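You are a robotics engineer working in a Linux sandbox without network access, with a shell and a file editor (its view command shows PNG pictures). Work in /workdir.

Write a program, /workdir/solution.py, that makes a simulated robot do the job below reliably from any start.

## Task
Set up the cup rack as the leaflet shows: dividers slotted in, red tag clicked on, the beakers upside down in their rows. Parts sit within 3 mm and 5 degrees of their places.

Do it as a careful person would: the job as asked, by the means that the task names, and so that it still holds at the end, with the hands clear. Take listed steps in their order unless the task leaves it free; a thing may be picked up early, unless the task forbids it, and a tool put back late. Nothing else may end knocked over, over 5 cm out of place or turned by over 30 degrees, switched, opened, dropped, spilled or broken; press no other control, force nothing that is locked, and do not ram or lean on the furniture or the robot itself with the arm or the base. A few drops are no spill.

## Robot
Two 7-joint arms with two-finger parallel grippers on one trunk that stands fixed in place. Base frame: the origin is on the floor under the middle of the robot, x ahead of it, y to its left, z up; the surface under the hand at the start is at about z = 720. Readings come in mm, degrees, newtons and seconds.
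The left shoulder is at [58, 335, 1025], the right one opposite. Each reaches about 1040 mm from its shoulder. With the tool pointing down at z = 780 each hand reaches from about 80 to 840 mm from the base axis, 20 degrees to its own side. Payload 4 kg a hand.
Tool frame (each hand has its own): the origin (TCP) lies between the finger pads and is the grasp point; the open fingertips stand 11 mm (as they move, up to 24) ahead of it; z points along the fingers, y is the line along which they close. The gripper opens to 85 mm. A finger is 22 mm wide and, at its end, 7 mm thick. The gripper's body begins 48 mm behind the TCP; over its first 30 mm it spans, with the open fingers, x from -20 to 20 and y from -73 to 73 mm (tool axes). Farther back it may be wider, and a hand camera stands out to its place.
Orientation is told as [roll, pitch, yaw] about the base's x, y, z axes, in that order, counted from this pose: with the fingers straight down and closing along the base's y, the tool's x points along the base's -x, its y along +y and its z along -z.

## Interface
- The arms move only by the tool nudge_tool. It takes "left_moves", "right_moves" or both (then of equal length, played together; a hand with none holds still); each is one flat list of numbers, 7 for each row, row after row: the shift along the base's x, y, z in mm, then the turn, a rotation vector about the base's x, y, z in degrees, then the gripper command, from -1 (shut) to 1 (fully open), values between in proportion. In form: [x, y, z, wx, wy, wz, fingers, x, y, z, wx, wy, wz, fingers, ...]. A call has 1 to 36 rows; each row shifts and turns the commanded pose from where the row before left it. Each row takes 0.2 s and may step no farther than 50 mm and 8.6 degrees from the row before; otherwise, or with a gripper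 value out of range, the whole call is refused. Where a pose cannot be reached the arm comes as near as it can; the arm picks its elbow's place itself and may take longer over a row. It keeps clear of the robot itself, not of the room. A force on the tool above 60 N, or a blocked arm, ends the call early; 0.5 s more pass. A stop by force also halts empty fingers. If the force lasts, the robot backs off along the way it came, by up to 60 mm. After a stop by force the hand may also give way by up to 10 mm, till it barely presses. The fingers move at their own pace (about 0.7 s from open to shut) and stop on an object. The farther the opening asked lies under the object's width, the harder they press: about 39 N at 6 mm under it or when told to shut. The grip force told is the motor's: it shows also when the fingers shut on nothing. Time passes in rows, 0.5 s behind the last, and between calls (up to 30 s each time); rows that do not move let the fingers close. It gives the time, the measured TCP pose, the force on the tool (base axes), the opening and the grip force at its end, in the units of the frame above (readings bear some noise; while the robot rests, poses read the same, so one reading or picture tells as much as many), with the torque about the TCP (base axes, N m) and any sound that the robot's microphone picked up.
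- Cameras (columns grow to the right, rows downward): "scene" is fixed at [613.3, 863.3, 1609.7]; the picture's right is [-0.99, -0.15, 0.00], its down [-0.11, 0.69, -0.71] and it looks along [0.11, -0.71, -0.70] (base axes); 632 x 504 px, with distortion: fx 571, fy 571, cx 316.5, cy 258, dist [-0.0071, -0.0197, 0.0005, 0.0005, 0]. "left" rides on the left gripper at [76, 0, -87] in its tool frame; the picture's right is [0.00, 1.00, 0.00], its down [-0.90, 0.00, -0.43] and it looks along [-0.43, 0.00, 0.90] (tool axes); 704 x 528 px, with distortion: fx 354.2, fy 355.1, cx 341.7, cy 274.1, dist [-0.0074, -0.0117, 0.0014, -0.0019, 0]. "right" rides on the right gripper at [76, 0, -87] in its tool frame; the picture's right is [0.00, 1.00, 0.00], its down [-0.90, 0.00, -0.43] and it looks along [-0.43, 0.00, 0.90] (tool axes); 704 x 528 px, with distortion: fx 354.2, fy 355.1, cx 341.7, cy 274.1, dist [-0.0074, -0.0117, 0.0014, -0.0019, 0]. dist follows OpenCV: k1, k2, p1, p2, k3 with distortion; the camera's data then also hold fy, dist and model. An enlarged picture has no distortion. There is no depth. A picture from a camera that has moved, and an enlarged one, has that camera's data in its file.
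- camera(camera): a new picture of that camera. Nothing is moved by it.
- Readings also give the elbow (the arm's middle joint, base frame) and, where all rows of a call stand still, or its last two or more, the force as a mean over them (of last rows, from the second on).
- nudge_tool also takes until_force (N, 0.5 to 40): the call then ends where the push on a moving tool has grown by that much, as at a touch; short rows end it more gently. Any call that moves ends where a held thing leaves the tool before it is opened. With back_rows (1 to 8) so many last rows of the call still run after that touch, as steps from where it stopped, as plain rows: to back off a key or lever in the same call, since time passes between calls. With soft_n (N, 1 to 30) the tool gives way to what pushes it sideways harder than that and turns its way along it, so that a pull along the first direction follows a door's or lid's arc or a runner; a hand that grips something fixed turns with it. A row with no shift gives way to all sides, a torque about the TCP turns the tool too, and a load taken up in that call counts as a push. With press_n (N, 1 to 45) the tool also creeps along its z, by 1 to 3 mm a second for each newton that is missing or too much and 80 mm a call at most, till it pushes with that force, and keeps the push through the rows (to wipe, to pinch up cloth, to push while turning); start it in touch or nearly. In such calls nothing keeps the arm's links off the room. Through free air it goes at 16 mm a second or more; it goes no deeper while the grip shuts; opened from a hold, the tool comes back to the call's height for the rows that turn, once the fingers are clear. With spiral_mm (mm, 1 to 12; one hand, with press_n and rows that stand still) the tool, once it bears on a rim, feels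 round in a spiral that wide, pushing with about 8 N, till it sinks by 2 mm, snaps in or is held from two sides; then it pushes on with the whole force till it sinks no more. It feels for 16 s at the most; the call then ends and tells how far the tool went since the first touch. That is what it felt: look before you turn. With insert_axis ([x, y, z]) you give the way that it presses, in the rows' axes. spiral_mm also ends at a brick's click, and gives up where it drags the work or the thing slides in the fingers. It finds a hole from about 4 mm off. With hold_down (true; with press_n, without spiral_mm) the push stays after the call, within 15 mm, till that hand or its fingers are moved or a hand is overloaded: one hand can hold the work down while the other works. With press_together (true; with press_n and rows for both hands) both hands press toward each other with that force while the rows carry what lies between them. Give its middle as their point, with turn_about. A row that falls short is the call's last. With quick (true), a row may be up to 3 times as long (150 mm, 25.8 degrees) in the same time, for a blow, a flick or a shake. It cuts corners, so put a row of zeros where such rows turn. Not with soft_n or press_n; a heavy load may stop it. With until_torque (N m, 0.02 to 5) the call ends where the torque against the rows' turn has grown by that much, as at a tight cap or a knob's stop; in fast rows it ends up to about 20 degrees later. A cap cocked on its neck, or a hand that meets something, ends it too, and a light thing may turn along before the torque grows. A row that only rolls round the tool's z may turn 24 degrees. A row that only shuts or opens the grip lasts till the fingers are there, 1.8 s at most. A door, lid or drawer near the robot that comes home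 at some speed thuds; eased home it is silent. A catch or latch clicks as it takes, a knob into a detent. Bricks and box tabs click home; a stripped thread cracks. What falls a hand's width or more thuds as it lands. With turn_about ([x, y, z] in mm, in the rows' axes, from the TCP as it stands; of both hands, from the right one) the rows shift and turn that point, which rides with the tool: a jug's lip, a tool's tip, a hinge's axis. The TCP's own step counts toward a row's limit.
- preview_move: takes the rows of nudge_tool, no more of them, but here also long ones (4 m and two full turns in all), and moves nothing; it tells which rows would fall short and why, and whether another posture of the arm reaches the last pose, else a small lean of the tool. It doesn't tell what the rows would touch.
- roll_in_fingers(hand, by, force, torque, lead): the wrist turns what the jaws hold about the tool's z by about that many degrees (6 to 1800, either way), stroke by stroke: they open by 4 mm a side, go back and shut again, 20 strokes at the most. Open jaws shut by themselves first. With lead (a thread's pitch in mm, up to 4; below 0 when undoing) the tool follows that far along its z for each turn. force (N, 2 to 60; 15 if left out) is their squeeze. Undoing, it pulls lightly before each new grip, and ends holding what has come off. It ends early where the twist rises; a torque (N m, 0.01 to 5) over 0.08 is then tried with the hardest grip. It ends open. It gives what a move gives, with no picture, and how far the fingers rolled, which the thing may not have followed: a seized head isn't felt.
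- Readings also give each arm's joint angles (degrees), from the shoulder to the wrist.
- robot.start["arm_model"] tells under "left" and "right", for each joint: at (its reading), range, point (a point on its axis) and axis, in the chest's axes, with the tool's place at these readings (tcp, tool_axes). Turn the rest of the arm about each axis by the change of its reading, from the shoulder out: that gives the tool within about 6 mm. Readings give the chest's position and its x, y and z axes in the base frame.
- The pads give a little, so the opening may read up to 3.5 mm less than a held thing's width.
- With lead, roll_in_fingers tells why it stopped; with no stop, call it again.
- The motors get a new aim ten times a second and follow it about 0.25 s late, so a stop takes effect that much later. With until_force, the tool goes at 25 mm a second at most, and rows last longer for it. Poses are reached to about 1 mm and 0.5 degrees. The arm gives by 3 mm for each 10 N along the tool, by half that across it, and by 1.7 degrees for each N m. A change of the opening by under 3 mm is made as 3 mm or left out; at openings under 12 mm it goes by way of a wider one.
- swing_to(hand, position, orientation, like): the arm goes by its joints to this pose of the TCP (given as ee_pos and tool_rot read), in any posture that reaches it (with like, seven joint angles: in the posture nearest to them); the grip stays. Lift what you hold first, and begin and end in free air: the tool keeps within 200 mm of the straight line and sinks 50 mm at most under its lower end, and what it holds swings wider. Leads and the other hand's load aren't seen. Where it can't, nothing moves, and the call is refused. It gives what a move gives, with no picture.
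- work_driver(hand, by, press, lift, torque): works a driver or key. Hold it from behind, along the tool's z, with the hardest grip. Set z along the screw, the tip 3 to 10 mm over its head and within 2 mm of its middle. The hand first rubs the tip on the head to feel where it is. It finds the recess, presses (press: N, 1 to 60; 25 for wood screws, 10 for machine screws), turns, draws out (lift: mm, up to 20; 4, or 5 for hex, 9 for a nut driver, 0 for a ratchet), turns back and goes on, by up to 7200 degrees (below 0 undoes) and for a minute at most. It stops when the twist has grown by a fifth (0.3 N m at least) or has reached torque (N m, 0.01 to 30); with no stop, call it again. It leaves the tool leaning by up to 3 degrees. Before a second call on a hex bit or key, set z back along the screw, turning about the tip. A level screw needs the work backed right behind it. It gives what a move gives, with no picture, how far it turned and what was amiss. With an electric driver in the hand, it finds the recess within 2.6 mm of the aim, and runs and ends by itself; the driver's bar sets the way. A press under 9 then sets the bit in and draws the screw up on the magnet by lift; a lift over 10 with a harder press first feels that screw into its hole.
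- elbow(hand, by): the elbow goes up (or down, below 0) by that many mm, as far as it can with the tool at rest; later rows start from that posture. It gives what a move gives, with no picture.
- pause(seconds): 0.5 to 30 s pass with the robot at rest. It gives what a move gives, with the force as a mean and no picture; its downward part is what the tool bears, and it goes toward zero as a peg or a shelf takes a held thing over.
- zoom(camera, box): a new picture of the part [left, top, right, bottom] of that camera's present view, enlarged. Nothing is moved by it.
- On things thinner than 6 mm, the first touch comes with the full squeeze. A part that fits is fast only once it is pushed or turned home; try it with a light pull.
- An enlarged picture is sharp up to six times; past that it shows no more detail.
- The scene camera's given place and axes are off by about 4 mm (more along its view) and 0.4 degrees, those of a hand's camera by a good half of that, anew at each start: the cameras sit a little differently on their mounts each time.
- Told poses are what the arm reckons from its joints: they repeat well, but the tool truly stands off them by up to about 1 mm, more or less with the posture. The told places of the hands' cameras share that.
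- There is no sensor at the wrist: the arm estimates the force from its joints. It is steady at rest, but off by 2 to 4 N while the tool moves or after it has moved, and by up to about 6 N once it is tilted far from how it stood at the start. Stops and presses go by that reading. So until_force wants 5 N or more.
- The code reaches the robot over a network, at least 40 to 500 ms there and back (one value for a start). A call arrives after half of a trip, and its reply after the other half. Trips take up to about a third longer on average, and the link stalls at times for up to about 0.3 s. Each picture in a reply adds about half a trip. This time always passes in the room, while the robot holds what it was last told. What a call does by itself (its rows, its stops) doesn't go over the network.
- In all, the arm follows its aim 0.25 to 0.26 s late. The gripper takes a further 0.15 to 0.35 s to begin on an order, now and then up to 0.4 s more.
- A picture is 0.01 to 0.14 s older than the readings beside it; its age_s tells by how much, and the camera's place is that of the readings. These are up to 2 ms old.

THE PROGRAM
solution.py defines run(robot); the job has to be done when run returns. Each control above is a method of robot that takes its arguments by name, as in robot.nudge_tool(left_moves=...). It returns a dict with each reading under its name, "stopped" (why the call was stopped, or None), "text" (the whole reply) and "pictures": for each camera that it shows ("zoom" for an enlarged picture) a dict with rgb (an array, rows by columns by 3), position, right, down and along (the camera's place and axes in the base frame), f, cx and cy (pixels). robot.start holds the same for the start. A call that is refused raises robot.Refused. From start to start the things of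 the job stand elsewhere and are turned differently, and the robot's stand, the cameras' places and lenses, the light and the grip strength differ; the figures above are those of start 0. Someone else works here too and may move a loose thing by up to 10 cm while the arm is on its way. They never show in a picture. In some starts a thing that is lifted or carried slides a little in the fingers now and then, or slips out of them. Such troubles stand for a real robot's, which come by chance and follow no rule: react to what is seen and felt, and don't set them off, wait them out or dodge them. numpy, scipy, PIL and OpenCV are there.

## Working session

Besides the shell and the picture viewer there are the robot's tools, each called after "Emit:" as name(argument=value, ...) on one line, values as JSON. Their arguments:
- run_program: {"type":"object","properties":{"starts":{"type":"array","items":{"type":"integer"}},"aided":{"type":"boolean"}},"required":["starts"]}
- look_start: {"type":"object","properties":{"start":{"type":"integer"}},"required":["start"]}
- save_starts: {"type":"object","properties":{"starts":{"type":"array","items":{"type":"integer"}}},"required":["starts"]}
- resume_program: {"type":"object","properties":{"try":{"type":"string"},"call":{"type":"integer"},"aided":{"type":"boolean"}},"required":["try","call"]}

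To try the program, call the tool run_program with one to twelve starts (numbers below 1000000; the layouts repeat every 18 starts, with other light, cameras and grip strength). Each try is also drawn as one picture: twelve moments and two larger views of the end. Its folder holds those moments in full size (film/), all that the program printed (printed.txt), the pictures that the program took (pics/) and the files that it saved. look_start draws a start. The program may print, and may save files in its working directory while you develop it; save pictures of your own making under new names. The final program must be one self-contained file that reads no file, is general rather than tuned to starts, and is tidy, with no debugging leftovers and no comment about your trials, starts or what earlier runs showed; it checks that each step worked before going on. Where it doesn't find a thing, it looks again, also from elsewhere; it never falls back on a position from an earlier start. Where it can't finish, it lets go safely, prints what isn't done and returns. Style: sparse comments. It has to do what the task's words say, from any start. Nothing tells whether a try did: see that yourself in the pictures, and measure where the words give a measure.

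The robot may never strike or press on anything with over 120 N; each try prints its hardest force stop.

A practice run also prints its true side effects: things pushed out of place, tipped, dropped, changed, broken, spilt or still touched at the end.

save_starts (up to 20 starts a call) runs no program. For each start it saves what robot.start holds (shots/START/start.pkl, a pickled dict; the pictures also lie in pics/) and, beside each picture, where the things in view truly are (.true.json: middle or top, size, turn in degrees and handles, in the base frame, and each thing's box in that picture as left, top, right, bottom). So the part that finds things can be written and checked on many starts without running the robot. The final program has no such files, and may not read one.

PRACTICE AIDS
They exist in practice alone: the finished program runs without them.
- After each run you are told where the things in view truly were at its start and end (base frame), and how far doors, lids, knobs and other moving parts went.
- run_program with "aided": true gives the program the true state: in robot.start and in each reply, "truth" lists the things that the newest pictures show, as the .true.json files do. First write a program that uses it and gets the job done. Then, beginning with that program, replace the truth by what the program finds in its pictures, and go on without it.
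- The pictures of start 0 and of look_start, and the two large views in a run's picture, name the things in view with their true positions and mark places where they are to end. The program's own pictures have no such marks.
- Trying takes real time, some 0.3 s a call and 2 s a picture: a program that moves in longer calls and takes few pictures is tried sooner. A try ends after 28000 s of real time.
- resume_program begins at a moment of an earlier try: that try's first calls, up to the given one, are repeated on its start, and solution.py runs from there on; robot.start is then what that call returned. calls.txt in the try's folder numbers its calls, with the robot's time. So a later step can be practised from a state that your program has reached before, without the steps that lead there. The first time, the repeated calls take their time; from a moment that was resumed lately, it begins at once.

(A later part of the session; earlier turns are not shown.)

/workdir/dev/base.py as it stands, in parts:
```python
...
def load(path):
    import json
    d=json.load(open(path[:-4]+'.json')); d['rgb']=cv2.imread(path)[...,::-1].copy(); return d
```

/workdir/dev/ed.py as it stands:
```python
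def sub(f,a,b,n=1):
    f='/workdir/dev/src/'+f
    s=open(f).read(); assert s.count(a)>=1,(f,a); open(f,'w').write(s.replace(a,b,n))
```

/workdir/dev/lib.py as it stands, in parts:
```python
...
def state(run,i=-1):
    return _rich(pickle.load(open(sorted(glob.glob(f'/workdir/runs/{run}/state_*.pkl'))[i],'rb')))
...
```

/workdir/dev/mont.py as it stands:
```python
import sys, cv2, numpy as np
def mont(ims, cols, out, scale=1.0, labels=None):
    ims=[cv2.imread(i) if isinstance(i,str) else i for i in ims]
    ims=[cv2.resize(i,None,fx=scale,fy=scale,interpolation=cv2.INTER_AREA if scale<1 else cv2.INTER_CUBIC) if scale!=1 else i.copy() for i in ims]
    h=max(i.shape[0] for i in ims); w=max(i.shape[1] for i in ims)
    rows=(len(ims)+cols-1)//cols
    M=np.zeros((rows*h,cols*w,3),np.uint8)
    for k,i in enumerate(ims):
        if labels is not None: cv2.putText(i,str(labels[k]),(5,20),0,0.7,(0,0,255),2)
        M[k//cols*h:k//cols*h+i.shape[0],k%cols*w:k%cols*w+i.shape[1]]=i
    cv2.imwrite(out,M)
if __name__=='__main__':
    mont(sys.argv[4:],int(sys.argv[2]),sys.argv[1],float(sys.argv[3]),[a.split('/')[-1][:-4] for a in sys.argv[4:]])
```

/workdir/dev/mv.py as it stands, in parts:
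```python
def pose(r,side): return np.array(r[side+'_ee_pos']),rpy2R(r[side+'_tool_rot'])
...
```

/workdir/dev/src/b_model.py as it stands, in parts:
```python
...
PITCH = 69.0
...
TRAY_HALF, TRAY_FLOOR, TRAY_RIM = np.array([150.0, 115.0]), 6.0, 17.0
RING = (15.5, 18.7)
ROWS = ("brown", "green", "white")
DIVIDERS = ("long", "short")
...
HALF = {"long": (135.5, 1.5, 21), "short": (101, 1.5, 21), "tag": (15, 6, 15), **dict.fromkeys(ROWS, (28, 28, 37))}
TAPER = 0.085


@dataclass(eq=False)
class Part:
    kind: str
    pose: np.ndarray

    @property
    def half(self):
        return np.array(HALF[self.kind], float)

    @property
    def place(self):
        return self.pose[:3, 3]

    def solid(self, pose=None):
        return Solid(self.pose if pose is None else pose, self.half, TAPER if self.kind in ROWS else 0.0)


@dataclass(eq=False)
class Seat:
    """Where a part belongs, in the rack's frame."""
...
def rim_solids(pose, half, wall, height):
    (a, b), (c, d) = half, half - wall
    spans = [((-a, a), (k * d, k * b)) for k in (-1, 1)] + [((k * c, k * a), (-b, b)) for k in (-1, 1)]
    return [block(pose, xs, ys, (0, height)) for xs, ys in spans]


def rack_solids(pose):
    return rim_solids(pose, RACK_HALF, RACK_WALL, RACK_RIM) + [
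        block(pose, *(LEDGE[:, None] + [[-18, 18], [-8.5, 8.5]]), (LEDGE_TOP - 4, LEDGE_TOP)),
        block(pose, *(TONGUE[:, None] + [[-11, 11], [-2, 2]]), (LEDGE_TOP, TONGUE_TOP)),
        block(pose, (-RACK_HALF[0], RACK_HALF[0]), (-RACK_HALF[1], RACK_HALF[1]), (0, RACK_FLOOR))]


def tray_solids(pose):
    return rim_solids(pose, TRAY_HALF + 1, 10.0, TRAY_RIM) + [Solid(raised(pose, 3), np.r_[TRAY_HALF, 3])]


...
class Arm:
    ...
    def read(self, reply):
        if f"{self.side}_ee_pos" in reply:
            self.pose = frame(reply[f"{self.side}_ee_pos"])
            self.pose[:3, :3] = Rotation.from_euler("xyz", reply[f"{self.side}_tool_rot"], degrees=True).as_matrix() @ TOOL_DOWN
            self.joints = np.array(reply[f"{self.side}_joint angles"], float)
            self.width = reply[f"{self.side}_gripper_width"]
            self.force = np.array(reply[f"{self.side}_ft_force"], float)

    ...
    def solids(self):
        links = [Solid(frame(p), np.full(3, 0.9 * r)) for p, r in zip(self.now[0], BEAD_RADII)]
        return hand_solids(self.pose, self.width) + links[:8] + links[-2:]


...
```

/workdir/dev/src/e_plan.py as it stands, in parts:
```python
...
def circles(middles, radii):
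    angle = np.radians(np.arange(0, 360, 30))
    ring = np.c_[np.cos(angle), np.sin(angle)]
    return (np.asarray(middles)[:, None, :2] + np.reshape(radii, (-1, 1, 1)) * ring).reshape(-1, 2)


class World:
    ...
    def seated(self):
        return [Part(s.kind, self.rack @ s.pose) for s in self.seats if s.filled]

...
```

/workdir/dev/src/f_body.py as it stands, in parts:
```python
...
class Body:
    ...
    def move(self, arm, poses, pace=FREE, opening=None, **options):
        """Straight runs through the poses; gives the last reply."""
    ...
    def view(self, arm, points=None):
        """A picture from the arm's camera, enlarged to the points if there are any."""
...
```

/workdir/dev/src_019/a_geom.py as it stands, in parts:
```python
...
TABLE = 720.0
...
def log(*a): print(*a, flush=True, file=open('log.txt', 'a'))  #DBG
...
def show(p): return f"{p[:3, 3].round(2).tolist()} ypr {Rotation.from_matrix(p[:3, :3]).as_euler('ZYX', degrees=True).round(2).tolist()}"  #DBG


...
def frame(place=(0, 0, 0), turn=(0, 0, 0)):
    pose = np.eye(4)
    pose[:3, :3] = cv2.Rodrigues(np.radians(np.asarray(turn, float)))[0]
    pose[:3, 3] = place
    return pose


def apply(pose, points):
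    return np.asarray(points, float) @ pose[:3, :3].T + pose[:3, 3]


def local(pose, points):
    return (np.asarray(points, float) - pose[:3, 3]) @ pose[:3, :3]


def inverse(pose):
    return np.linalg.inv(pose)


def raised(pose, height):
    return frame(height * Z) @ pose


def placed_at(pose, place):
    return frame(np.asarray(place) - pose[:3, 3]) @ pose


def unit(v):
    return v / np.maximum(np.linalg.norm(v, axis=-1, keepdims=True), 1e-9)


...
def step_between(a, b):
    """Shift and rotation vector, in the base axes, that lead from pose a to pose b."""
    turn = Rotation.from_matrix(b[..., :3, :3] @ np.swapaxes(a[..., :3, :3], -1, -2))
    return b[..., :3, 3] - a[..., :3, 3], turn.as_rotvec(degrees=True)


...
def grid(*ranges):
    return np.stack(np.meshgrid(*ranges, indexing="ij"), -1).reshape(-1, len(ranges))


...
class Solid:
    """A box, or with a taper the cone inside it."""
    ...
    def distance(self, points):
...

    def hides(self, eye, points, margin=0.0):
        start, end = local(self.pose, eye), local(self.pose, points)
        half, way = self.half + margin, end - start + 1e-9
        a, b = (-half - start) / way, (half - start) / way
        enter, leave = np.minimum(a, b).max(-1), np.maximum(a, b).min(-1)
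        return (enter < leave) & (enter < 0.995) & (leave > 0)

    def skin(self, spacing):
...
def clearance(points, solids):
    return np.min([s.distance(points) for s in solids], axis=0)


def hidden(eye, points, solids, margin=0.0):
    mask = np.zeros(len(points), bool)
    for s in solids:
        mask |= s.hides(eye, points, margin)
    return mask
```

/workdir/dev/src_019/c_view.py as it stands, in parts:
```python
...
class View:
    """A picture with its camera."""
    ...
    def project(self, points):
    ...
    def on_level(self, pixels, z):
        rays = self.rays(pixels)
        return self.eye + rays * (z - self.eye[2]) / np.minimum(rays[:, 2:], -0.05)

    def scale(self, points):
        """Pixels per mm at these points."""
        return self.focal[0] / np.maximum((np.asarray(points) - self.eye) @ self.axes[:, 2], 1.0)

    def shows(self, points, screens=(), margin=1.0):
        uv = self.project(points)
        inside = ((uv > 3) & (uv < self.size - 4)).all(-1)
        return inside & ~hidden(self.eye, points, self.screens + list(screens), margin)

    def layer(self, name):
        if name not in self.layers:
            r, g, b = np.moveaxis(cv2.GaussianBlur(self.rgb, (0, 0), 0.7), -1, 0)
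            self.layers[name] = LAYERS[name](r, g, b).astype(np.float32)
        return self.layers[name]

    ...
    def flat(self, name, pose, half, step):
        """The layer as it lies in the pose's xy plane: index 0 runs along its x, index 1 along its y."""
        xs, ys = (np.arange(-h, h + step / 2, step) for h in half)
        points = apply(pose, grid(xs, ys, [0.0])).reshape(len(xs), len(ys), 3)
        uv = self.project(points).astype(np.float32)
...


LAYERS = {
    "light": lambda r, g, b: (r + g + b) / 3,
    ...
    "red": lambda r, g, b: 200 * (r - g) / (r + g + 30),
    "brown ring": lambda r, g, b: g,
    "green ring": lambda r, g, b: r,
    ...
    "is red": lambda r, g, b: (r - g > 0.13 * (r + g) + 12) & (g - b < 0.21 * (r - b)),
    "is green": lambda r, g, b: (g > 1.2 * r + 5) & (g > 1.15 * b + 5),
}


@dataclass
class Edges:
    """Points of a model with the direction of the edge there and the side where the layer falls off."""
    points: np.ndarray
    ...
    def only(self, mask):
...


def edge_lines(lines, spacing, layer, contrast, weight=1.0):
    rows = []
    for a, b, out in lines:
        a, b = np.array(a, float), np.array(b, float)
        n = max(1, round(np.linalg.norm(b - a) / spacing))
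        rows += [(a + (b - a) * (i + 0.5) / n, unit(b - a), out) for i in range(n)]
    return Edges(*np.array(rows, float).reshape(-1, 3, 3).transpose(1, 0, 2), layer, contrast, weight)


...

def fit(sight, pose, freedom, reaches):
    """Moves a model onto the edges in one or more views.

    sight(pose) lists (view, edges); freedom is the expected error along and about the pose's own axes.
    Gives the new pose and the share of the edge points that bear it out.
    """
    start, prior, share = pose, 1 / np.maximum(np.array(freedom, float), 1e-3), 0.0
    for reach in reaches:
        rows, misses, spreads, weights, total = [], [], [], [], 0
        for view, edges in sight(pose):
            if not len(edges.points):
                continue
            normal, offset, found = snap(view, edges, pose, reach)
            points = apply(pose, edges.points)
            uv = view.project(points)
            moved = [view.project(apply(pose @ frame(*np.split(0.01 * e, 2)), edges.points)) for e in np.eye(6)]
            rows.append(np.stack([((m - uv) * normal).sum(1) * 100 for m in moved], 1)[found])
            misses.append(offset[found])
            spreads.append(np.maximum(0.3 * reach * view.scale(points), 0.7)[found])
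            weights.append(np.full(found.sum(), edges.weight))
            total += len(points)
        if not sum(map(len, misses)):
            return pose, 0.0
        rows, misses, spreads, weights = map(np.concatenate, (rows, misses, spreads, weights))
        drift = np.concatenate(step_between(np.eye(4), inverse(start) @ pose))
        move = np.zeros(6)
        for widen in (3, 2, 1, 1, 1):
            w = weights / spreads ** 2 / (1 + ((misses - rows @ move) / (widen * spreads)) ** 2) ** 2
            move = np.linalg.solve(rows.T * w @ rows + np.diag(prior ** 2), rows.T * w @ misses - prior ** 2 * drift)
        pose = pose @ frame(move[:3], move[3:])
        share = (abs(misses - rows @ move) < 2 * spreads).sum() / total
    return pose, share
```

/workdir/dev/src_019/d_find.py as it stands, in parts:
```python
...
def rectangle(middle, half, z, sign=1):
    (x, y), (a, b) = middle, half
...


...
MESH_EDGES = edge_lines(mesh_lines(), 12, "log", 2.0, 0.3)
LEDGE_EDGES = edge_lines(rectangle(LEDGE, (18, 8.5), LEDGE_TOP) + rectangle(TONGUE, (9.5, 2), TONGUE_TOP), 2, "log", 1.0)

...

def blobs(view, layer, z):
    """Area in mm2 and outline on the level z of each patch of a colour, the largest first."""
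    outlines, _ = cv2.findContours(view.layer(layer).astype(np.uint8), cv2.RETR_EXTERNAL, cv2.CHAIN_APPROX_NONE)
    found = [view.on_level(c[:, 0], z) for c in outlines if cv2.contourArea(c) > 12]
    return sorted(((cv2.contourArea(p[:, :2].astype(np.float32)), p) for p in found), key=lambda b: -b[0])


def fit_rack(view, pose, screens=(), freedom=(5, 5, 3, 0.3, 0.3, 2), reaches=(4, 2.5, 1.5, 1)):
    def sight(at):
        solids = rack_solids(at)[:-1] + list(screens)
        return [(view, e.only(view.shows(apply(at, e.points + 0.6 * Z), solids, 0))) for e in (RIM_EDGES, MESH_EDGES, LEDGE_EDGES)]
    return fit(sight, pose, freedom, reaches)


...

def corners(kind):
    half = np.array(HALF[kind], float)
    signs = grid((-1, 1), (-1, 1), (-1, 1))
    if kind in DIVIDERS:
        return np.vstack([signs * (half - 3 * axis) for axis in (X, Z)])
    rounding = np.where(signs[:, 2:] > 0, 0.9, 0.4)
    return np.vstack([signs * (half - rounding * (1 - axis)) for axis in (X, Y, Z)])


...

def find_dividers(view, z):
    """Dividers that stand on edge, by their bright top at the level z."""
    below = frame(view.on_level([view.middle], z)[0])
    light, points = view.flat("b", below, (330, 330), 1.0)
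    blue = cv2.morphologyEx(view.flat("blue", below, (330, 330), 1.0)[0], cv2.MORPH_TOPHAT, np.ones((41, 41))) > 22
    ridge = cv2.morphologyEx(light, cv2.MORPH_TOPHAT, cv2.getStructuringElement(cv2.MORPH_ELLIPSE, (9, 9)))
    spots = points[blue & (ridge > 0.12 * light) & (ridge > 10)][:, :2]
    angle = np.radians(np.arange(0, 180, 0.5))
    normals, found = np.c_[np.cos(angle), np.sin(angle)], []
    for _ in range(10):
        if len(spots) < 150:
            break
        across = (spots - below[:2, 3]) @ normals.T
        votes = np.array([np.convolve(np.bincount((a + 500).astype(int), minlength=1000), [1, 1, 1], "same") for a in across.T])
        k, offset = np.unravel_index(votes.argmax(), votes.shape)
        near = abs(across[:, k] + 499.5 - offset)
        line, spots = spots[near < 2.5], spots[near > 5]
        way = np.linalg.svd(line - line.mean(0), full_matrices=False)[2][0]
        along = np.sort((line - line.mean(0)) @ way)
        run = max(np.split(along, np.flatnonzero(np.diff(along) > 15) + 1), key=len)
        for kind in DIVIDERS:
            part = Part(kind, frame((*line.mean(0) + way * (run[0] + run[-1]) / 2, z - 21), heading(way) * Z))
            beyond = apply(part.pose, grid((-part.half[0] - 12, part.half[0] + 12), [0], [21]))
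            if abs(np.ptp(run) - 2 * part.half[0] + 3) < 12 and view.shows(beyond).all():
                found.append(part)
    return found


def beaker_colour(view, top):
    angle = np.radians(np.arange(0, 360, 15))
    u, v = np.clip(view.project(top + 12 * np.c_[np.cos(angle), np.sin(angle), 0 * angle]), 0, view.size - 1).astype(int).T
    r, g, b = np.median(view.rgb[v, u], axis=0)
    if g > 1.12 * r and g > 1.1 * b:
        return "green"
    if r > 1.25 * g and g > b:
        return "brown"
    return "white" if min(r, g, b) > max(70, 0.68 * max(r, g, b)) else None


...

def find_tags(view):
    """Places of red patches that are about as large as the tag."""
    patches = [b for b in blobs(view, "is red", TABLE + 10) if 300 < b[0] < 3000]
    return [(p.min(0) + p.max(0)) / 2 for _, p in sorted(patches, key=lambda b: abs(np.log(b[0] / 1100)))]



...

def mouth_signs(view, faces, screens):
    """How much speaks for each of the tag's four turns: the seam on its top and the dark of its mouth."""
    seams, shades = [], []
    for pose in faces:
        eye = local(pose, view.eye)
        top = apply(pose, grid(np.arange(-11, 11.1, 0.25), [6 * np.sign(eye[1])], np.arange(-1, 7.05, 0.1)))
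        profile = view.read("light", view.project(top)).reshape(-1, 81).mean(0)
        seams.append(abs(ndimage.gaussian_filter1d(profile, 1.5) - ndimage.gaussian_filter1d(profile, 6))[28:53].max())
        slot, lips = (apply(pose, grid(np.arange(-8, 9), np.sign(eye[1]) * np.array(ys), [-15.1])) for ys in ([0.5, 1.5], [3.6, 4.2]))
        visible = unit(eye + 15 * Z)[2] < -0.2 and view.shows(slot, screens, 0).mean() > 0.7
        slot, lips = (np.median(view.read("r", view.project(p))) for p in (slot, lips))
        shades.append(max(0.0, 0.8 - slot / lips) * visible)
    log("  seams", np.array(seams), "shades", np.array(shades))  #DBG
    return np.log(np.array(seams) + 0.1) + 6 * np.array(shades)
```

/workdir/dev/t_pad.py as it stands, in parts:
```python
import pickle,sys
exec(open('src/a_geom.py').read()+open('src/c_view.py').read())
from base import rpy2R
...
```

View /tmp/o.png

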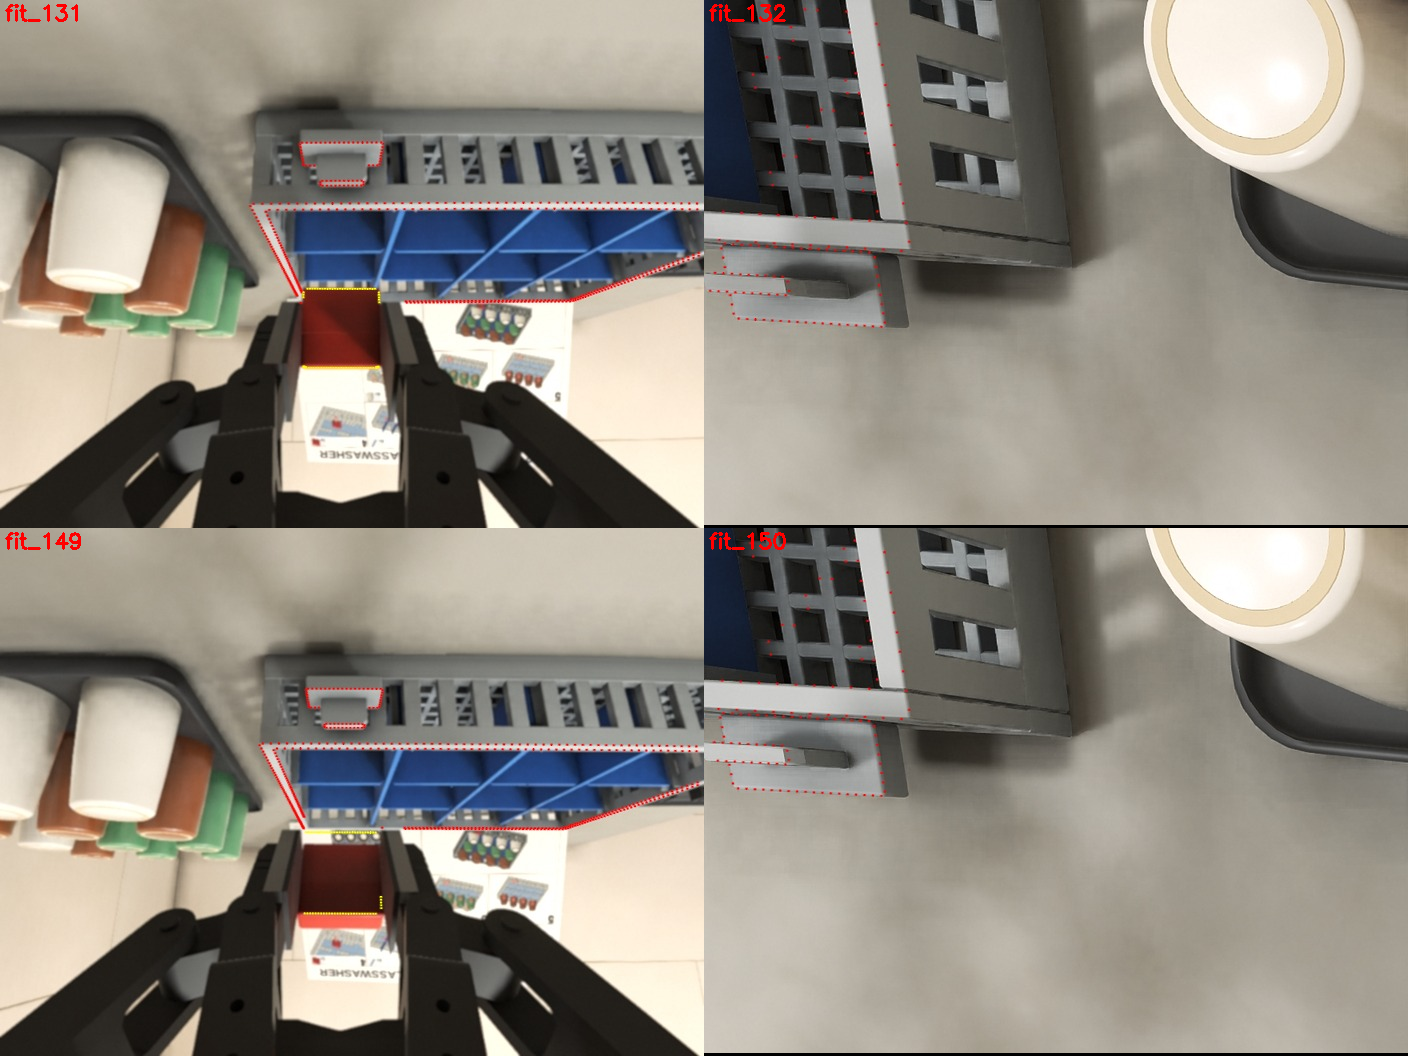

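```bash
cd /workdir && for d in runs/018* runs/019* runs/020*; do awk -v d=$(basename $d) '/^take /{t=($2=="tag")} t&&/side view/{sv=$0} t&&/^  held/{h=$0} t&&/spiral_mm/{match($0,/off \[[^]]*\]/); sp=sp" SP"substr($0,RSTART+3,RLENGTH-3)} t&&/^  height/{printf "%s |%s |%s |%s h=%.1f\n", d, substr(sv,12), substr(h,7), sp, $2; sp=""} t&&/snap/{match($0,/F \[[^]]*\]/); print "      snap",substr($0,RSTART,RLENGTH)} /^seated red/{print "     ",$0}' $d/log.txt; done | sed 's/array//; s/np.float64//' | cut -c1-190
```

```text
018_start0 | (([ 697.6, -207.2,  932.4]), (12.5)) now True 6.0 | [1.53, 0.9, 2.12] ypr [0.08, 0.01, -1.1] share 0.80 | h=3.2
      snap F [-4.8  7.4 28.5]
      seated red tag [0.02, 0.05, 1.21] ypr [-179.84, 0.14, 0.28] share 1.00
018_start1 | (([ 675.2, -193.1,  900.3]), (6.9)) now False 5.8 | [-1.26, 0.63, -0.77] ypr [0.11, -0.0, 0.06] share 0.85 | SP [ -3.3   1.  -14.2] h=0.6
      snap F [-4.8  0.9 26.2]
      seated red tag [0.13, 0.07, 1.29] ypr [-179.18, -0.17, 0.86] share 0.99
018_start3 | (([ 703.1, -256.2,  902.7]), (11.8)) now False 8.3 | [0.34, 1.36, -0.59] ypr [-0.15, -0.24, 0.18] share 0.99 | SP [ -2.7   1.5 -13.9] h=1.4
      snap F [-1.5  2.1 21.8]
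      seated red tag [0.08, 0.11, 1.15] ypr [-179.51, -0.0, 0.57] share 1.00
018_start5 | (([ 613.1, -279.8,  931.7]), (9.8)) now False 7.1 | [0.35, 1.1, 0.34] ypr [-0.58, -0.09, -0.96] share 0.71 | h=1.7
      snap F [-7.5  3.6 30.7]
      seated red tag [0.26, -0.11, 1.31] ypr [-179.73, 0.24, -0.08] share 1.00
019_start10 | (([ 706.6,  105.9, 1067.2]), (7.8)) now False 8.4 | [0.88, 0.02, -0.49] ypr [-0.13, -0.13, -0.51] share 1.00 | h=1.5
      snap F [-4.8 -4.7 34.8]
      seated red tag [0.12, -0.11, 1.16] ypr [178.89, 0.46, 1.07] share 0.85
019_start11 | (([ 575.3, -379.1,  902.6]), (8.9)) now False 8.4 | [-0.3, -0.78, 1.62] ypr [0.06, -0.09, 0.35] share 1.00 | SP [ -2.9   1.3 -13.8] h=2.7
      snap F [-2.8 -1.  22.9]
      seated red tag [0.45, -0.31, 1.55] ypr [-179.95, 0.32, -0.75] share 1.00
019_start2 | (([696. ,  24.6, 902.2]), (9.2)) now False 8.0 | [0.19, 2.14, 0.64] ypr [-0.3, 0.32, 0.1] share 0.99 | h=1.2
      snap F [-7.6 -0.9 28.2]
      seated red tag [0.07, 0.16, 1.05] ypr [179.71, 0.19, 0.79] share 1.00
019_start6 | (([655.7,  43.5, 896.9]), (7.1)) now False 7.5 | [1.0, 0.67, 0.08] ypr [0.09, -0.23, -0.72] share 0.99 | h=1.3
      snap F [-6.4 -1.6 26.5]
      seated red tag [0.04, 0.2, 1.15] ypr [179.21, 0.43, 1.03] share 1.00
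019_start7 | (([ 389. , -584.4,  899.1]), (7.7)) now False 8.5 | [-0.96, 0.86, 0.11] ypr [-0.02, 0.01, 0.11] share 0.93 | h=1.5
      snap F [-5.8  1.8 20. ]
      seated red tag [0.09, 0.05, 1.09] ypr [-179.25, -0.23, 0.49] share 1.00
020_start16 | None now False 8.1 | [0.96, -3.31, -1.53] ypr [-0.02, -0.24, -0.15] share 1.00 | SP [  2.    1.1 -13.9] h=0.8
      snap F [-5.2  3.7 24.9]
      seated red tag [0.04, -0.39, 1.28] ypr [179.84, 0.23, 0.37] share 1.00
020_start17 | (([716.1, -69.2, 860. ]), (5.3)) now False 4.3 | [-1.01, 2.18, -2.17] ypr [0.03, -0.24, 0.06] share 0.95 | h=1.7
      snap F [-4.7  1.8 32. ]
      seated red tag [-0.07, 0.28, 1.22] ypr [179.82, 0.16, 0.84] share 1.00
020_start18 | (([ 531.3, -213.2,  901.1]), (16.1)) now True 10.0 | [0.67, 0.38, -1.31] ypr [-0.23, -0.32, 0.77] share 0.94 | SP [ -2.6   1.2 -14. ] h=1.1
      snap F [-5.6 -1.3 30.3]
      seated red tag [0.15, -0.29, 1.43] ypr [179.88, 0.35, -0.57] share 1.00
020_start19 | None now False 7.6 | [-0.1, -5.33, 0.02] ypr [0.04, -0.04, -1.0] share 1.00 | SP [ -5.9  -0.6 -15.7] h=-0.7
020_start19 | None now False 4.6 | [-0.48, 2.06, 6.83] ypr [0.01, -0.25, 1.0] share 0.52 | SP [-4.4 -3.1 -5.4] h=6.7
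020_start19 | None now False 4.5 | [0.86, -0.47, -1.36] ypr [0.01, 0.07, -1.49] share 0.58 | h=2.3
020_start22 | (([ 532.5, -213.2,  898.7]), (13.2)) now True 10.9 | [0.12, 0.57, 0.82] ypr [-0.26, 0.1, -0.41] share 0.88 | h=1.6
      snap F [-3.9  3.7 27.7]
      seated red tag [0.15, -0.25, 1.33] ypr [-179.87, 0.16, -0.59] share 1.00
020_start8 | (([ 534.7, -265.9,  902.9]), (19.2)) now False 8.3 | [-0.12, 0.17, 0.27] ypr [-0.16, -0.04, -0.02] share 0.92 | h=1.0
      snap F [-2.4  2.1 20.2]
      seated red tag [0.1, -0.23, 1.25] ypr [-179.65, 0.31, -0.64] share 1.00
```

```bash
cd /workdir && cp -r dev/src dev/src_020 && python3 - <<'E'
exec(open('dev/ed.py').read())
sub('a_geom.py','''    def hides(self, eye, points, margin=0.0):
        start, end = local(self.pose, eye), local(self.pose, points)
        half, way = self.half + margin, end - start + 1e-9
        a, b = (-half - start) / way, (half - start) / way
        enter, leave = np.minimum(a, b).max(-1), np.maximum(a, b).min(-1)
        return (enter < leave) & (enter < 0.995) & (leave > 0)
''','''    def entry(self, eye, rays, margin=0.0):
        """How far along each ray the box begins; infinite where it is missed."""
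        start, half, way = local(self.pose, eye), self.half + margin, rays @ self.pose[:3, :3] + 1e-9
        a, b = (-half - start) / way, (half - start) / way
        enter, leave = np.minimum(a, b).max(-1), np.maximum(a, b).min(-1)
        return np.where((enter < leave) & (leave > 0), enter, np.inf)
''')
sub('a_geom.py','''def hidden(eye, points, solids, margin=0.0):
    mask = np.zeros(len(points), bool)
    for s in solids:
        mask |= s.hides(eye, points, margin)
    return mask
''','''def depths(eye, rays, solids, margin=0.0):
    return functools.reduce(np.minimum, (s.entry(eye, rays, margin) for s in solids), np.full(len(rays), np.inf))


def hidden(eye, points, solids, margin=0.0):
    return depths(eye, points - eye, solids, margin) < 0.995
''')
E
cat > /tmp/t.py <<'E'
exec(open('/workdir/dev/lib.py').read())
ims=[]
for r in ['020_start8','020_start9','020_start12','020_start13','020_start16','020_start17','020_start18','020_start19','020_start22','020_start25','019_start7','019_start2']:
    f=[f for f in sorted(glob.glob(f'runs/{r}/pics/*_right.png')) ][1]
    ims.append(f)
mont('/tmp/o.png',4,0.5,ims) if False else os.system('python3 dev/mont.py /tmp/o.png 4 0.55 '+' '.join(ims))
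E
python3 /tmp/t.py
```

```text
(no output)
```

View /tmp/o.png

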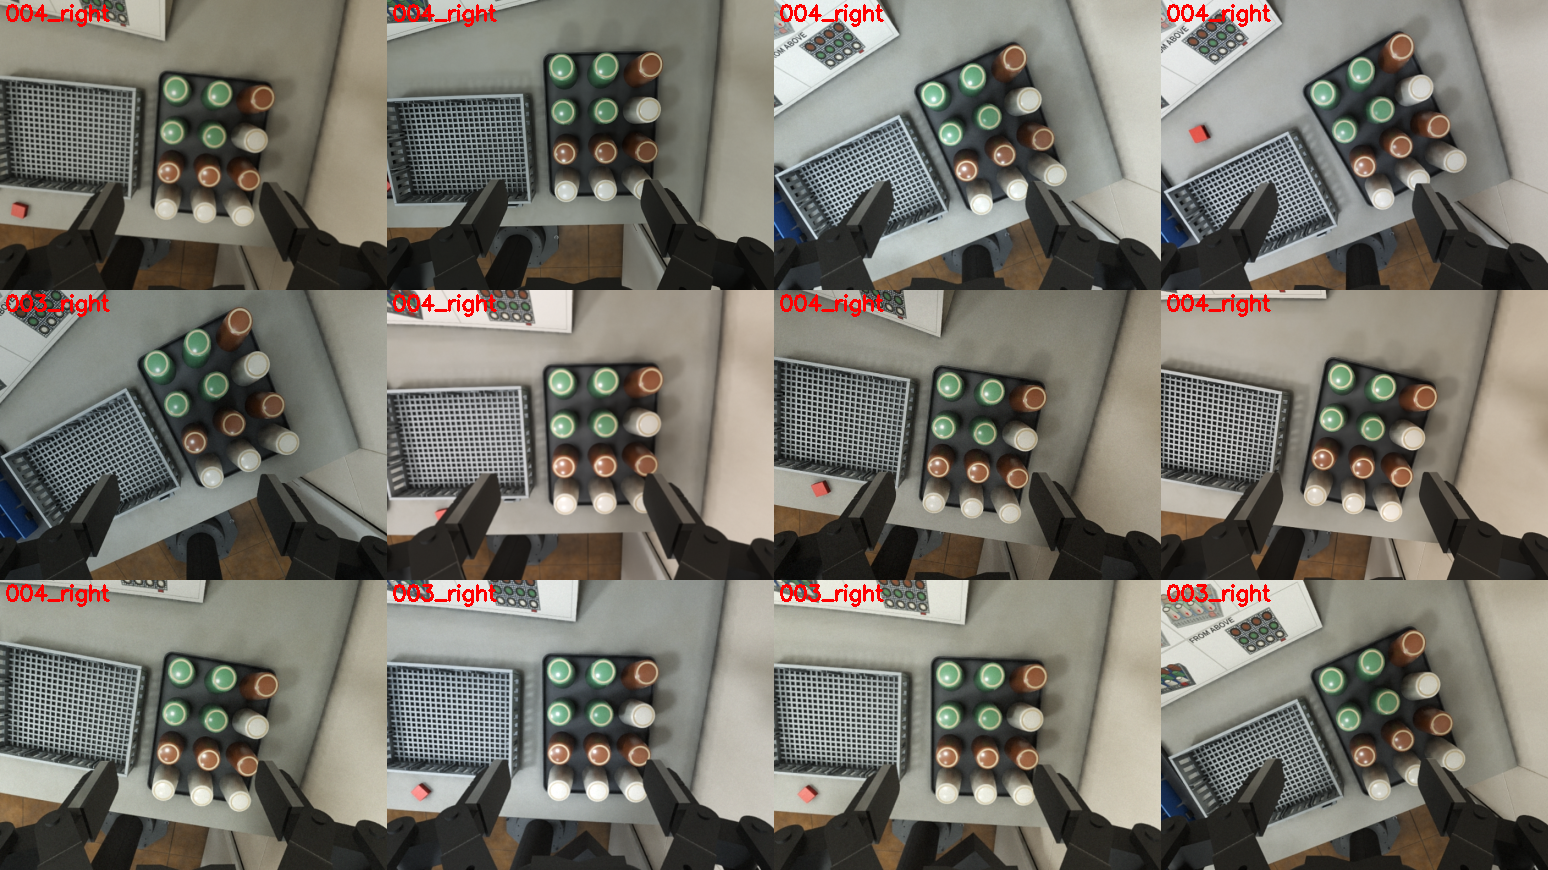

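```bash
cd /workdir && python3 - <<'E'
exec(open('dev/ed.py').read())
# ---- model
sub('b_model.py','''class Part:
    kind: str
    pose: np.ndarray
''','''class Part:
    """A stray is a part that doesn't stand or lie as it did at first."""
    kind: str
    pose: np.ndarray
    stray: bool = False
''')
sub('b_model.py','''    def solid(self, pose=None):
        return Solid(self.pose if pose is None else pose, self.half, TAPER if self.kind in ROWS else 0.0)
''','''    def solid(self, pose=None):
        return Solid(self.pose if pose is None else pose, self.half, TAPER if self.kind in ROWS else 0.0)

    def outskirts(self, pose=None):
        return apply(self.pose if pose is None else pose, corners(self.kind))
''')
sub('b_model.py','''@dataclass(eq=False)
class Part:''','''NOTCHES = {"long": grid((-PITCH, 0, PITCH), [0], [12]), "short": grid((-PITCH / 2, PITCH / 2), [0], [-12])}


def ring(count):
    angle = np.linspace(0, 2 * np.pi, count, endpoint=False)
    return np.c_[np.cos(angle), np.sin(angle), 0 * angle]


@functools.cache
def corners(kind):
    half = np.array(HALF[kind], float)
    if kind in ROWS:
        return np.vstack([ring(24) * (half[0] - TAPER * (z + half[2])) + z * Z for z in (-half[2], half[2] - 1)])
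    signs = grid((-1, 1), (-1, 1), (-1, 1))
    if kind in DIVIDERS:
        return np.vstack([signs * (half - 3 * axis) for axis in (X, Z)])
    rounding = np.where(signs[:, 2:] > 0, 0.9, 0.4)
    return np.vstack([signs * (half - rounding * (1 - axis)) for axis in (X, Y, Z)])


@dataclass(eq=False)
class Part:''')
sub('b_model.py','TAPER = 0.085\n\n\nNOTCHES','TAPER = 0.085\nNOTCHES')
sub('b_model.py','rim_solids(pose, TRAY_HALF + 1, 10.0, TRAY_RIM)','rim_solids(pose, TRAY_HALF, 5.0, TRAY_RIM)')
# ---- view
sub('c_view.py','''    def shows(self, points''','''    def bright(self):
        """How much lighter each pixel is than most of the picture's light and plain parts."""
        light = self.layer("light")
        return light / np.median(light[light > np.percentile(light, 50)])

    def shows(self, points''') if False else None
sub('c_view.py','''    "brown ring":''','''    "green": lambda r, g, b: 200 * (g - r) / (r + g + 30),
    "brown ring":''')
sub('c_view.py','''    "is green": lambda r, g, b: (g > 1.2 * r + 5) & (g > 1.15 * b + 5),
}''','''    "is green": lambda r, g, b: (g > 1.2 * r + 5) & (g > 1.15 * b + 5),
    "is brown": lambda r, g, b: (r > 1.3 * g + 3) & (g - b > 0.15 * (r - b)),
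    "is white": whiteness,
}
# For each kind of part, the layer that tells its colour and the one that falls off at its outline.
COLOUR = {**dict.fromkeys(DIVIDERS, "is blue"), "tag": "is red", **{colour: f"is {colour}" for colour in ROWS}}
OUTLINE = {**dict.fromkeys(DIVIDERS, "blue"), "tag": "red", "brown": "red", "green": "green", "white": "log"}''')
sub('c_view.py','''LAYERS = {''','''def whiteness(r, g, b):
    """1 where it is lighter than the table, 0 where dark or coloured, and a half where it may be either."""
    least, most = np.minimum(np.minimum(r, g), b), np.maximum(np.maximum(r, g), b)
    plain = least > 0.68 * most
    table = np.median(g[plain & (g > 85)])
    return plain * (0.5 * (g > 0.6 * table) + 0.5 * (g > 1.2 * table))


LAYERS = {''')
sub('c_view.py','''def fit(sight, pose, freedom, reaches):
    """Moves a model onto the edges in one or more views.

    sight(pose) lists (view, edges); freedom is the expected error along and about the pose's own axes.
    Gives the new pose and the share of the edge points that bear it out.
    """
    start, prior, share = pose, 1 / np.maximum(np.array(freedom, float), 1e-3), 0.0
''','''def fit(sight, pose, freedom, reaches, level=False):
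    """Moves a model onto the edges in one or more views.

    sight(pose) lists (view, edges); freedom is the expected error along and about the pose's own axes,
    or with `level` the base's. Gives the new pose and the share of the edge points that bear it out.
    """
    axes = inverse(placed_at(pose, (0, 0, 0))) if level else np.eye(4)
    start, prior, share = pose, 1 / np.maximum(np.array(freedom, float), 1e-3), 0.0
''')
sub('c_view.py','''view.project(apply(pose @ frame(*np.split(0.01 * e, 2)), edges.points))''','''view.project(apply(pose @ axes @ frame(*np.split(0.01 * e, 2)) @ axes.T, edges.points))''')
sub('c_view.py','''step_between(np.eye(4), inverse(start) @ pose))''','''step_between(np.eye(4), axes.T @ inverse(start) @ pose @ axes))''')
sub('c_view.py','''pose = pose @ frame(move[:3], move[3:])''','''pose = pose @ axes @ frame(move[:3], move[3:]) @ axes.T''')
sub('c_view.py','''    return pose, share
''','''    return pose, share


def fit_from_afar(fit_from, pose, spread, enough):
    """The fit from a pose or, if too few edges bear that out, the best one from many starts around it."""
    best = fit_from(pose)
    if best[1] < enough:
        offsets = np.random.default_rng(0).uniform(-1, 1, (40, 6)) * spread
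        other = max((fit_from(pose @ frame(e[:3], e[3:])) for e in offsets), key=lambda f: f[1])
        best = other if other[1] > best[1] + 0.08 else best
    return best
''')
s=open('dev/src/d_find.py').read()
a=s.index('def corners(kind):'); b=s.index('def find_dividers(')
s=s[:a]+'''def fit_tray(view, pose, screens):
    def sight(at):
        return [(view, TRAY_EDGES.only(view.shows(apply(at, TRAY_EDGES.points), screens)))]
    return fit(sight, pose, (5, 5, 0.3, 0, 0, 2), (8, 5, 3, 1.5))


def outline(view, kind, pose):
    """The edges that bound a part in this view."""
    points = corners(kind)
    hull = points[ConvexHull(view.project(apply(pose, points))).vertices]
    eye, lines = local(pose, view.eye), []
    for a, b in zip(hull, np.roll(hull, -1, 0)):
        out = unit(np.cross(b - a, a - eye))
        if np.linalg.norm(b - a) > 2.5:
            lines.append((a + 0.6 * unit(b - a), b - 0.6 * unit(b - a), out * np.sign(out @ a)))
    if kind in DIVIDERS:
        return edge_lines(lines, lambda length: 4.0 if length > 50 else 0.7, OUTLINE[kind], 3.0)
    return edge_lines(lines, lambda _: 1.0 if kind == "tag" else 2.5, OUTLINE[kind], 1.2 if kind == "white" else 2.5)


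def ring_edges(colour):
    out = ring(48)
    return Edges(np.r_[out * RING[0], out * RING[1]] + 37 * Z, np.tile(np.cross(Z, out), (2, 1)), np.r_[-out, out], f"{colour} ring", 1.2)


def fit_part(views, part, freedom, reaches, screens=(), level=False):
    def sight(pose):
        seen = [(v, ring_edges(part.kind) if part.kind in ROWS and not part.stray else outline(v, part.kind, pose)) for v in views]
        return [(v, e.only(v.shows(apply(pose, e.points), screens))) for v, e in seen]
    return fit(sight, part.pose, freedom, reaches, level)


'''+s[b:]
a=s.index('def blobs('); b=s.index('def fit_rack(')
s=s[:a]+s[b:]
a=s.index('def find_tags('); b=s.index('def mouth_signs(')
s=s[:a]+'''class Evidence:
    """What a view says for (1) and against (-1) a part that isn't known yet, on a coarse grid of pixels."""
    STEP = 3

    def __init__(self, view, kind, world):
        axes = [np.arange(0, n, self.STEP) for n in view.size]
        self.view, self.kind, self.pixels = view, kind, grid(*axes).reshape(*map(len, axes), 2)
        rays = view.rays(self.pixels.reshape(-1, 2))
        known = [p.solid() for p in world.loose + world.seated() if COLOUR[p.kind] == COLOUR[kind]]
        if kind == "white" and world.rack is not None:
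            known += rack_solids(world.rack)[:4]
        self.depth = depths(view.eye, rays, world.solids() + view.screens).reshape(self.pixels.shape[:2])
        self.say = 2 * view.read(COLOUR[kind], self.pixels) - 1
        explained = np.isfinite(depths(view.eye, rays, known, 2.5)).reshape(self.say.shape)
        self.say[explained] = np.minimum(self.say[explained], 0)

    def votes(self, points):
        cells = (self.view.project(points) / self.STEP).T
        depth = ndimage.map_coordinates(self.depth, cells, order=0)
        return ndimage.map_coordinates(self.say, cells, order=1) * ((points - self.view.eye) @ self.view.axes[:, 2] < depth + 4)

    def places(self):
        """Patches of the part's colour, those first that are most like it in size."""
        labels, _ = ndimage.label(self.say > 0.5, np.ones((3, 3)))
        size, found = 4 * HALF[self.kind][0] * HALF[self.kind][2], []
        for label in np.flatnonzero(np.bincount(labels.ravel()) > 3)[1:]:
            points = self.view.on_level(self.pixels[labels == label], TABLE + 15)
            share = np.sum((self.STEP / self.view.scale(points)) ** 2) / size
            if 0.1 < share < 3:
                found.append((abs(np.log(share)), points.mean(0)))
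        return [place for _, place in sorted(found, key=lambda f: f[0])]


class Hull:
    """The votes of several views for the points around a place, and the pose of a part that they favour."""

    def __init__(self, world, kind, place):
        span = 1.3 * np.linalg.norm(HALF[kind]) + 40
        self.world, self.kind, self.step, self.views = world, kind, 1 + span / 90, []
        self.low = np.array([*place[:2] - span, TABLE - 6])
        axes = [np.arange(a, b, self.step) for a, b in zip(self.low, [*place[:2] + span, TABLE + 75 + span / 3])]
        self.points, self.shape = grid(*axes), tuple(map(len, axes))
        near = [s for s in world.solids() if s.distance(place) < 1.5 * span]
        self.votes = -3.0 * (clearance(self.points, near) < -2)

    def add(self, view):
        self.views.append(view)
        self.votes += Evidence(view, self.kind, self.world).votes(self.points)

    def best(self):
        """The best pose by a random search, and the mean vote of a view for it."""
        rng, half = np.random.default_rng(0), np.array(HALF[self.kind], float)
        skin = rng.permutation(Part(self.kind, np.eye(4)).solid().skin(3))[:220]
        likely = self.points[np.argsort(-self.votes - 0.3 * rng.random(len(self.votes)))[:max(50, (self.votes > self.votes.max() - 0.6).sum())]]
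        a, b = rng.choice(likely, (2, 3000))
        length = unit(a - b + rng.normal(size=a.shape))
        across = unit(np.cross(length, rng.normal(size=a.shape)))
        turns, places = np.stack([length, across, np.cross(length, across)], -1), (a + b) / 2
        levers = np.sqrt((half ** 2).sum() - half ** 2)
        for spread, count in ((10, 150), (6, 80), (4, 40), (2.5, 20), (1.5, 10), (0.8, 5)):
            field = ndimage.gaussian_filter(self.votes.reshape(self.shape), 0.3 * spread / self.step)

            def score(turns, places):
                points = skin @ np.swapaxes(turns, -1, -2) + places[..., None, :]
                return ndimage.map_coordinates(field, np.moveaxis((points - self.low) / self.step, -1, 0), order=1, cval=-1).mean(-1)

            kept = np.argsort(-score(turns, places))[:count]
            turns, places = turns[kept], places[kept]
            for _ in range(10):
                noise = rng.normal(0, spread, (count, 12, 6)) * (rng.random((count, 12, 6)) < 0.5)
                noise[:, 0] = 0
                tried = turns[:, None] @ Rotation.from_rotvec((noise[..., 3:] / levers).reshape(-1, 3)).as_matrix().reshape(count, 12, 3, 3)
                moved = places[:, None] + (noise[..., :3] * (half / half.min()) ** 0.3) @ np.swapaxes(turns, -1, -2)
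                scores = score(tried, moved)
                turns, places = (x[np.arange(count), scores.argmax(1)] for x in (tried, moved))
        k = scores.max(1).argmax()
        pose = frame(places[k])
        pose[:3, :3] = turns[k]
        return pose, scores.max() / len(self.views)


def notch_sign(view, kind, pose, screens):
    """How clearly the notches show where this pose of a divider has them."""
    marks = [0.0]
    for notch in NOTCHES[kind]:
        points = apply(pose, notch + grid(np.arange(-12, 12.1, 0.5), [0], (-4, -2, 0, 2, 4)))
        if view.shows(points, screens).mean() > 0.9:
            profile = view.read("blue", view.project(points)).reshape(-1, 5).mean(1)
            beside = np.median(np.r_[profile[:10], profile[-10:]])
            marks.append(np.clip(1 - profile[12:-12].min() / max(beside, 10), 0, 1))
    return 4 * sum(marks) * abs(unit(local(pose, view.eye))[1])


'''+s[b:]
s=s.replace('''LEDGE_EDGES =''','''TRAY_EDGES = edge_lines(rectangle((0, 0), TRAY_HALF, TRAY_RIM - 1, -1), lambda _: 6, "log", 3.0)
LEDGE_EDGES =''')
s=s.replace('''    angle = np.radians(np.arange(0, 360, 15))
    u, v = np.clip(view.project(top + 12 * np.c_[np.cos(angle), np.sin(angle), 0 * angle]), 0''','''    u, v = np.clip(view.project(top + 12 * ring(24)), 0''')
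s=s.replace('lambda _: 6, "log"','6, "log"').replace('''        return edge_lines(lines, lambda length: 4.0 if length > 50 else 0.7, OUTLINE[kind], 3.0)
    return edge_lines(lines, lambda _: 1.0 if kind == "tag" else 2.5, OUTLINE[kind], 1.2 if kind == "white" else 2.5)''','''        return edge_lines(lines, 0.7, OUTLINE[kind], 3.0)
    return edge_lines(lines, 1.0 if kind == "tag" else 2.5, OUTLINE[kind], 1.2 if kind == "white" else 2.5)''')
open('dev/src/d_find.py','w').write(s)
sub('c_view.py','n = max(1, round(np.linalg.norm(b - a) / spacing))','n = int(np.clip(round(np.linalg.norm(b - a) / spacing), 1, 72))')
sub('e_plan.py','''    angle = np.radians(np.arange(0, 360, 30))
    ring = np.c_[np.cos(angle), np.sin(angle)]
    return (np.asarray(middles)[:, None, :2] + np.reshape(radii, (-1, 1, 1)) * ring).reshape(-1, 2)''','''    return (np.asarray(middles)[:, None, :2] + np.reshape(radii, (-1, 1, 1)) * ring(12)[:, :2]).reshape(-1, 2)''')
E
grep -n "ring = \|ring \*" dev/src/d_find.py; tail -16 dev/src/d_find.py
```

```text
61:        ring = np.array([np.cos(np.radians(angles)), np.sin(np.radians(angles))]) * 1024 * 1.5 / MESH.mean()
62:        return np.max([ndimage.map_coordinates(spectrum, ring * k % 1024, order=1) for k in np.arange(0.97, 1.03, 0.004)], 0)


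def mouth_signs(view, faces, screens):
    """How much speaks for each of the tag's four turns: the seam on its top and the dark of its mouth."""
    seams, shades = [], []
    for pose in faces:
        eye = local(pose, view.eye)
        top = apply(pose, grid(np.arange(-11, 11.1, 0.25), [6 * np.sign(eye[1])], np.arange(-1, 7.05, 0.1)))
        profile = view.read("light", view.project(top)).reshape(-1, 81).mean(0)
        seams.append(abs(ndimage.gaussian_filter1d(profile, 1.5) - ndimage.gaussian_filter1d(profile, 6))[28:53].max())
        slot, lips = (apply(pose, grid(np.arange(-8, 9), np.sign(eye[1]) * np.array(ys), [-15.1])) for ys in ([0.5, 1.5], [3.6, 4.2]))
        visible = unit(eye + 15 * Z)[2] < -0.2 and view.shows(slot, screens, 0).mean() > 0.7
        slot, lips = (np.median(view.read("r", view.project(p))) for p in (slot, lips))
        shades.append(max(0.0, 0.8 - slot / lips) * visible)
    log("  seams", np.array(seams), "shades", np.array(shades))  #DBG
    return np.log(np.array(seams) + 0.1) + 6 * np.array(shades)
```

```bash
cd /workdir && cat > /tmp/t.py <<'E'
exec(open('/workdir/dev/lib.py').read())
import json
j=state('020_start8',1); w=j.world
j0=state('020_start8',0)
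# a view of the empty tray
best=None
for r in ['020_start8','020_start16','020_start17','020_start18','020_start22','020_start9','020_start13']:
    w=state(r,0).world
    for f in sorted(glob.glob(f'runs/{r}/pics/*_left.png'))[1:]:
        n=int(os.path.basename(f)[:3])
        v=View(load(f)); p=apply(w.tray,grid((-110,110),(-100,100),[10]))
        if v.shows(p).all(): print(f,local(w.tray,v.eye))
w=state('020_start8',0).world
print([ (p.kind,local(w.tray,p.place)) for p in w.loose if p.kind in DIVIDERS])
E
python3 /tmp/t.py
```

```text
runs/020_start8/pics/008_left.png [ 35.3 -13.2 406.3]
runs/020_start8/pics/010_left.png [   9.3 -289.2  413.4]
runs/020_start8/pics/013_left.png [-13.4  77.6 238.9]
runs/020_start8/pics/038_left.png [ 44.6  40.1 229.9]
runs/020_start8/pics/093_left.png [ 80.5 -38.9 233. ]
runs/020_start8/pics/118_left.png [ 80.6  -0.1 232.2]
runs/020_start8/pics/465_left.png [  -3.9 -290.7  431.6]
runs/020_start16/pics/008_left.png [  1.8  17.5 408.2]
runs/020_start16/pics/041_left.png [ 45.9  79.9 231.1]
runs/020_start16/pics/118_left.png [  -0.3 -294.5  426.6]
runs/020_start16/pics/120_left.png [ 20.3  -0.5 407.2]
runs/020_start17/pics/010_left.png [ 31.8  -9.1 407.2]
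runs/020_start17/pics/018_left.png [-59.1  78.  240.9]
runs/020_start17/pics/057_left.png [ 21.8  40.3 239.7]
runs/020_start17/pics/105_left.png [ 20.9   0.6 407.3]
runs/020_start17/pics/132_left.png [ 21.3   0.9 407.2]
runs/020_start17/pics/159_left.png [ 21.9   0.9 407.9]
runs/020_start17/pics/183_left.png [ 21.5  -0.  408.1]
runs/020_start17/pics/228_left.png [ 80.1 -37.9 230.1]
runs/020_start18/pics/008_left.png [ 32.6   1.2 407.2]
runs/020_start18/pics/010_left.png [  34.3 -293.3  413.9]
runs/020_start18/pics/013_left.png [-13.   77.1 238.5]
runs/020_start18/pics/039_left.png [ 43.1  38.7 231. ]
runs/020_start18/pics/065_left.png [ 78.4   1.  231.3]
runs/020_start18/pics/090_left.png [ 77.6 -80.1 231.7]
runs/020_start18/pics/113_left.png [ 78.3 -41.1 231.6]
runs/020_start18/pics/431_left.png [  30.5 -293.5  427.9]
runs/020_start22/pics/008_left.png [ 26.9  -4.  406.8]
runs/020_start22/pics/013_left.png [-11.3  77.2 237.3]
runs/020_start22/pics/037_left.png [  -1.3 -295.8  429.2]
runs/020_start22/pics/040_left.png [ 22.1  -0.2 407.9]
runs/020_start22/pics/042_left.png [-10.8  38.4 238. ]
runs/020_start22/pics/066_left.png [ 47.8  74.7 229.7]
runs/020_start22/pics/091_left.png [ 81.3 -82.1 230.6]
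runs/020_start22/pics/116_left.png [ 80.9 -42.8 230. ]
runs/020_start22/pics/140_left.png [ 78.9  -1.2 230.7]
runs/020_start9/pics/010_left.png [ -3.7  37.9 407.4]
runs/020_start9/pics/015_left.png [-48.7  79.2 238.5]
runs/020_start9/pics/039_left.png [-12.4  41.3 237.5]
runs/020_start9/pics/092_left.png [ 80.1 -38.2 230.3]
runs/020_start9/pics/115_left.png [ 80.1   1.6 230.6]
runs/020_start13/pics/008_left.png [ 18.9 -11.7 407.6]
runs/020_start13/pics/013_left.png [ 43.9  40.  231.9]
runs/020_start13/pics/040_left.png [ 43.2  79.2 231.5]
runs/020_start13/pics/069_left.png [ 78.8 -79.5 230.9]
runs/020_start13/pics/091_left.png [ 78.4 -37.3 231.3]
runs/020_start13/pics/113_left.png [ 79.3   0.8 229.7]
[('long', array([-0., 40., 27.])), ('long', array([-0.5, 78. , 27. ])), ('short', array([ 35.5, -79. ,  27. ])), ('short', array([ 35.5, -39. ,  27. ])), ('short', array([35.5,  0. , 27. ]))]
```

```bash
cd /workdir && cat > /tmp/t.py <<'E'
exec(open('/workdir/dev/lib.py').read())
ims=[]
for r,f in (('020_start16','120_left'),('020_start18','113_left'),('020_start17','228_left')):
    w=state(r,0).world
    v=View(load(f'runs/{r}/pics/{f}.png'))
    pose,share=fit_tray(v,w.tray,[])
    print(show(inverse(w.tray)@pose),share)
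    im,_=v.flat('light',raised(pose,13),(160,125),0.5)
    im=np.clip(im*2.2,0,255).astype(np.uint8).T[::-1]
    im=cv2.cvtColor(np.ascontiguousarray(im),cv2.COLOR_GRAY2BGR)
    for x in range(-150,151,50): cv2.line(im,(320+2*x,0),(320+2*x,500),(0,255,255) if x else (0,0,255),1)
    for y in (-115,-80,-40,0,40,80,115): cv2.line(im,(0,250-2*y),(30,250-2*y),(0,255,255),1)
    ims.append(im)
cv2.imwrite('/tmp/o.png',np.hstack(ims[:2]))
E
python3 /tmp/t.py
```

```text
[1.94, 2.42, -0.01] ypr [-0.14, -0.0, 0.0] 0.4431818181818182
[-2.7, -0.0, 0.05] ypr [-0.16, 0.0, 0.0] 0.48148148148148145
[-0.66, -1.76, -0.03] ypr [0.02, 0.0, -0.0] 0.3897058823529412
```

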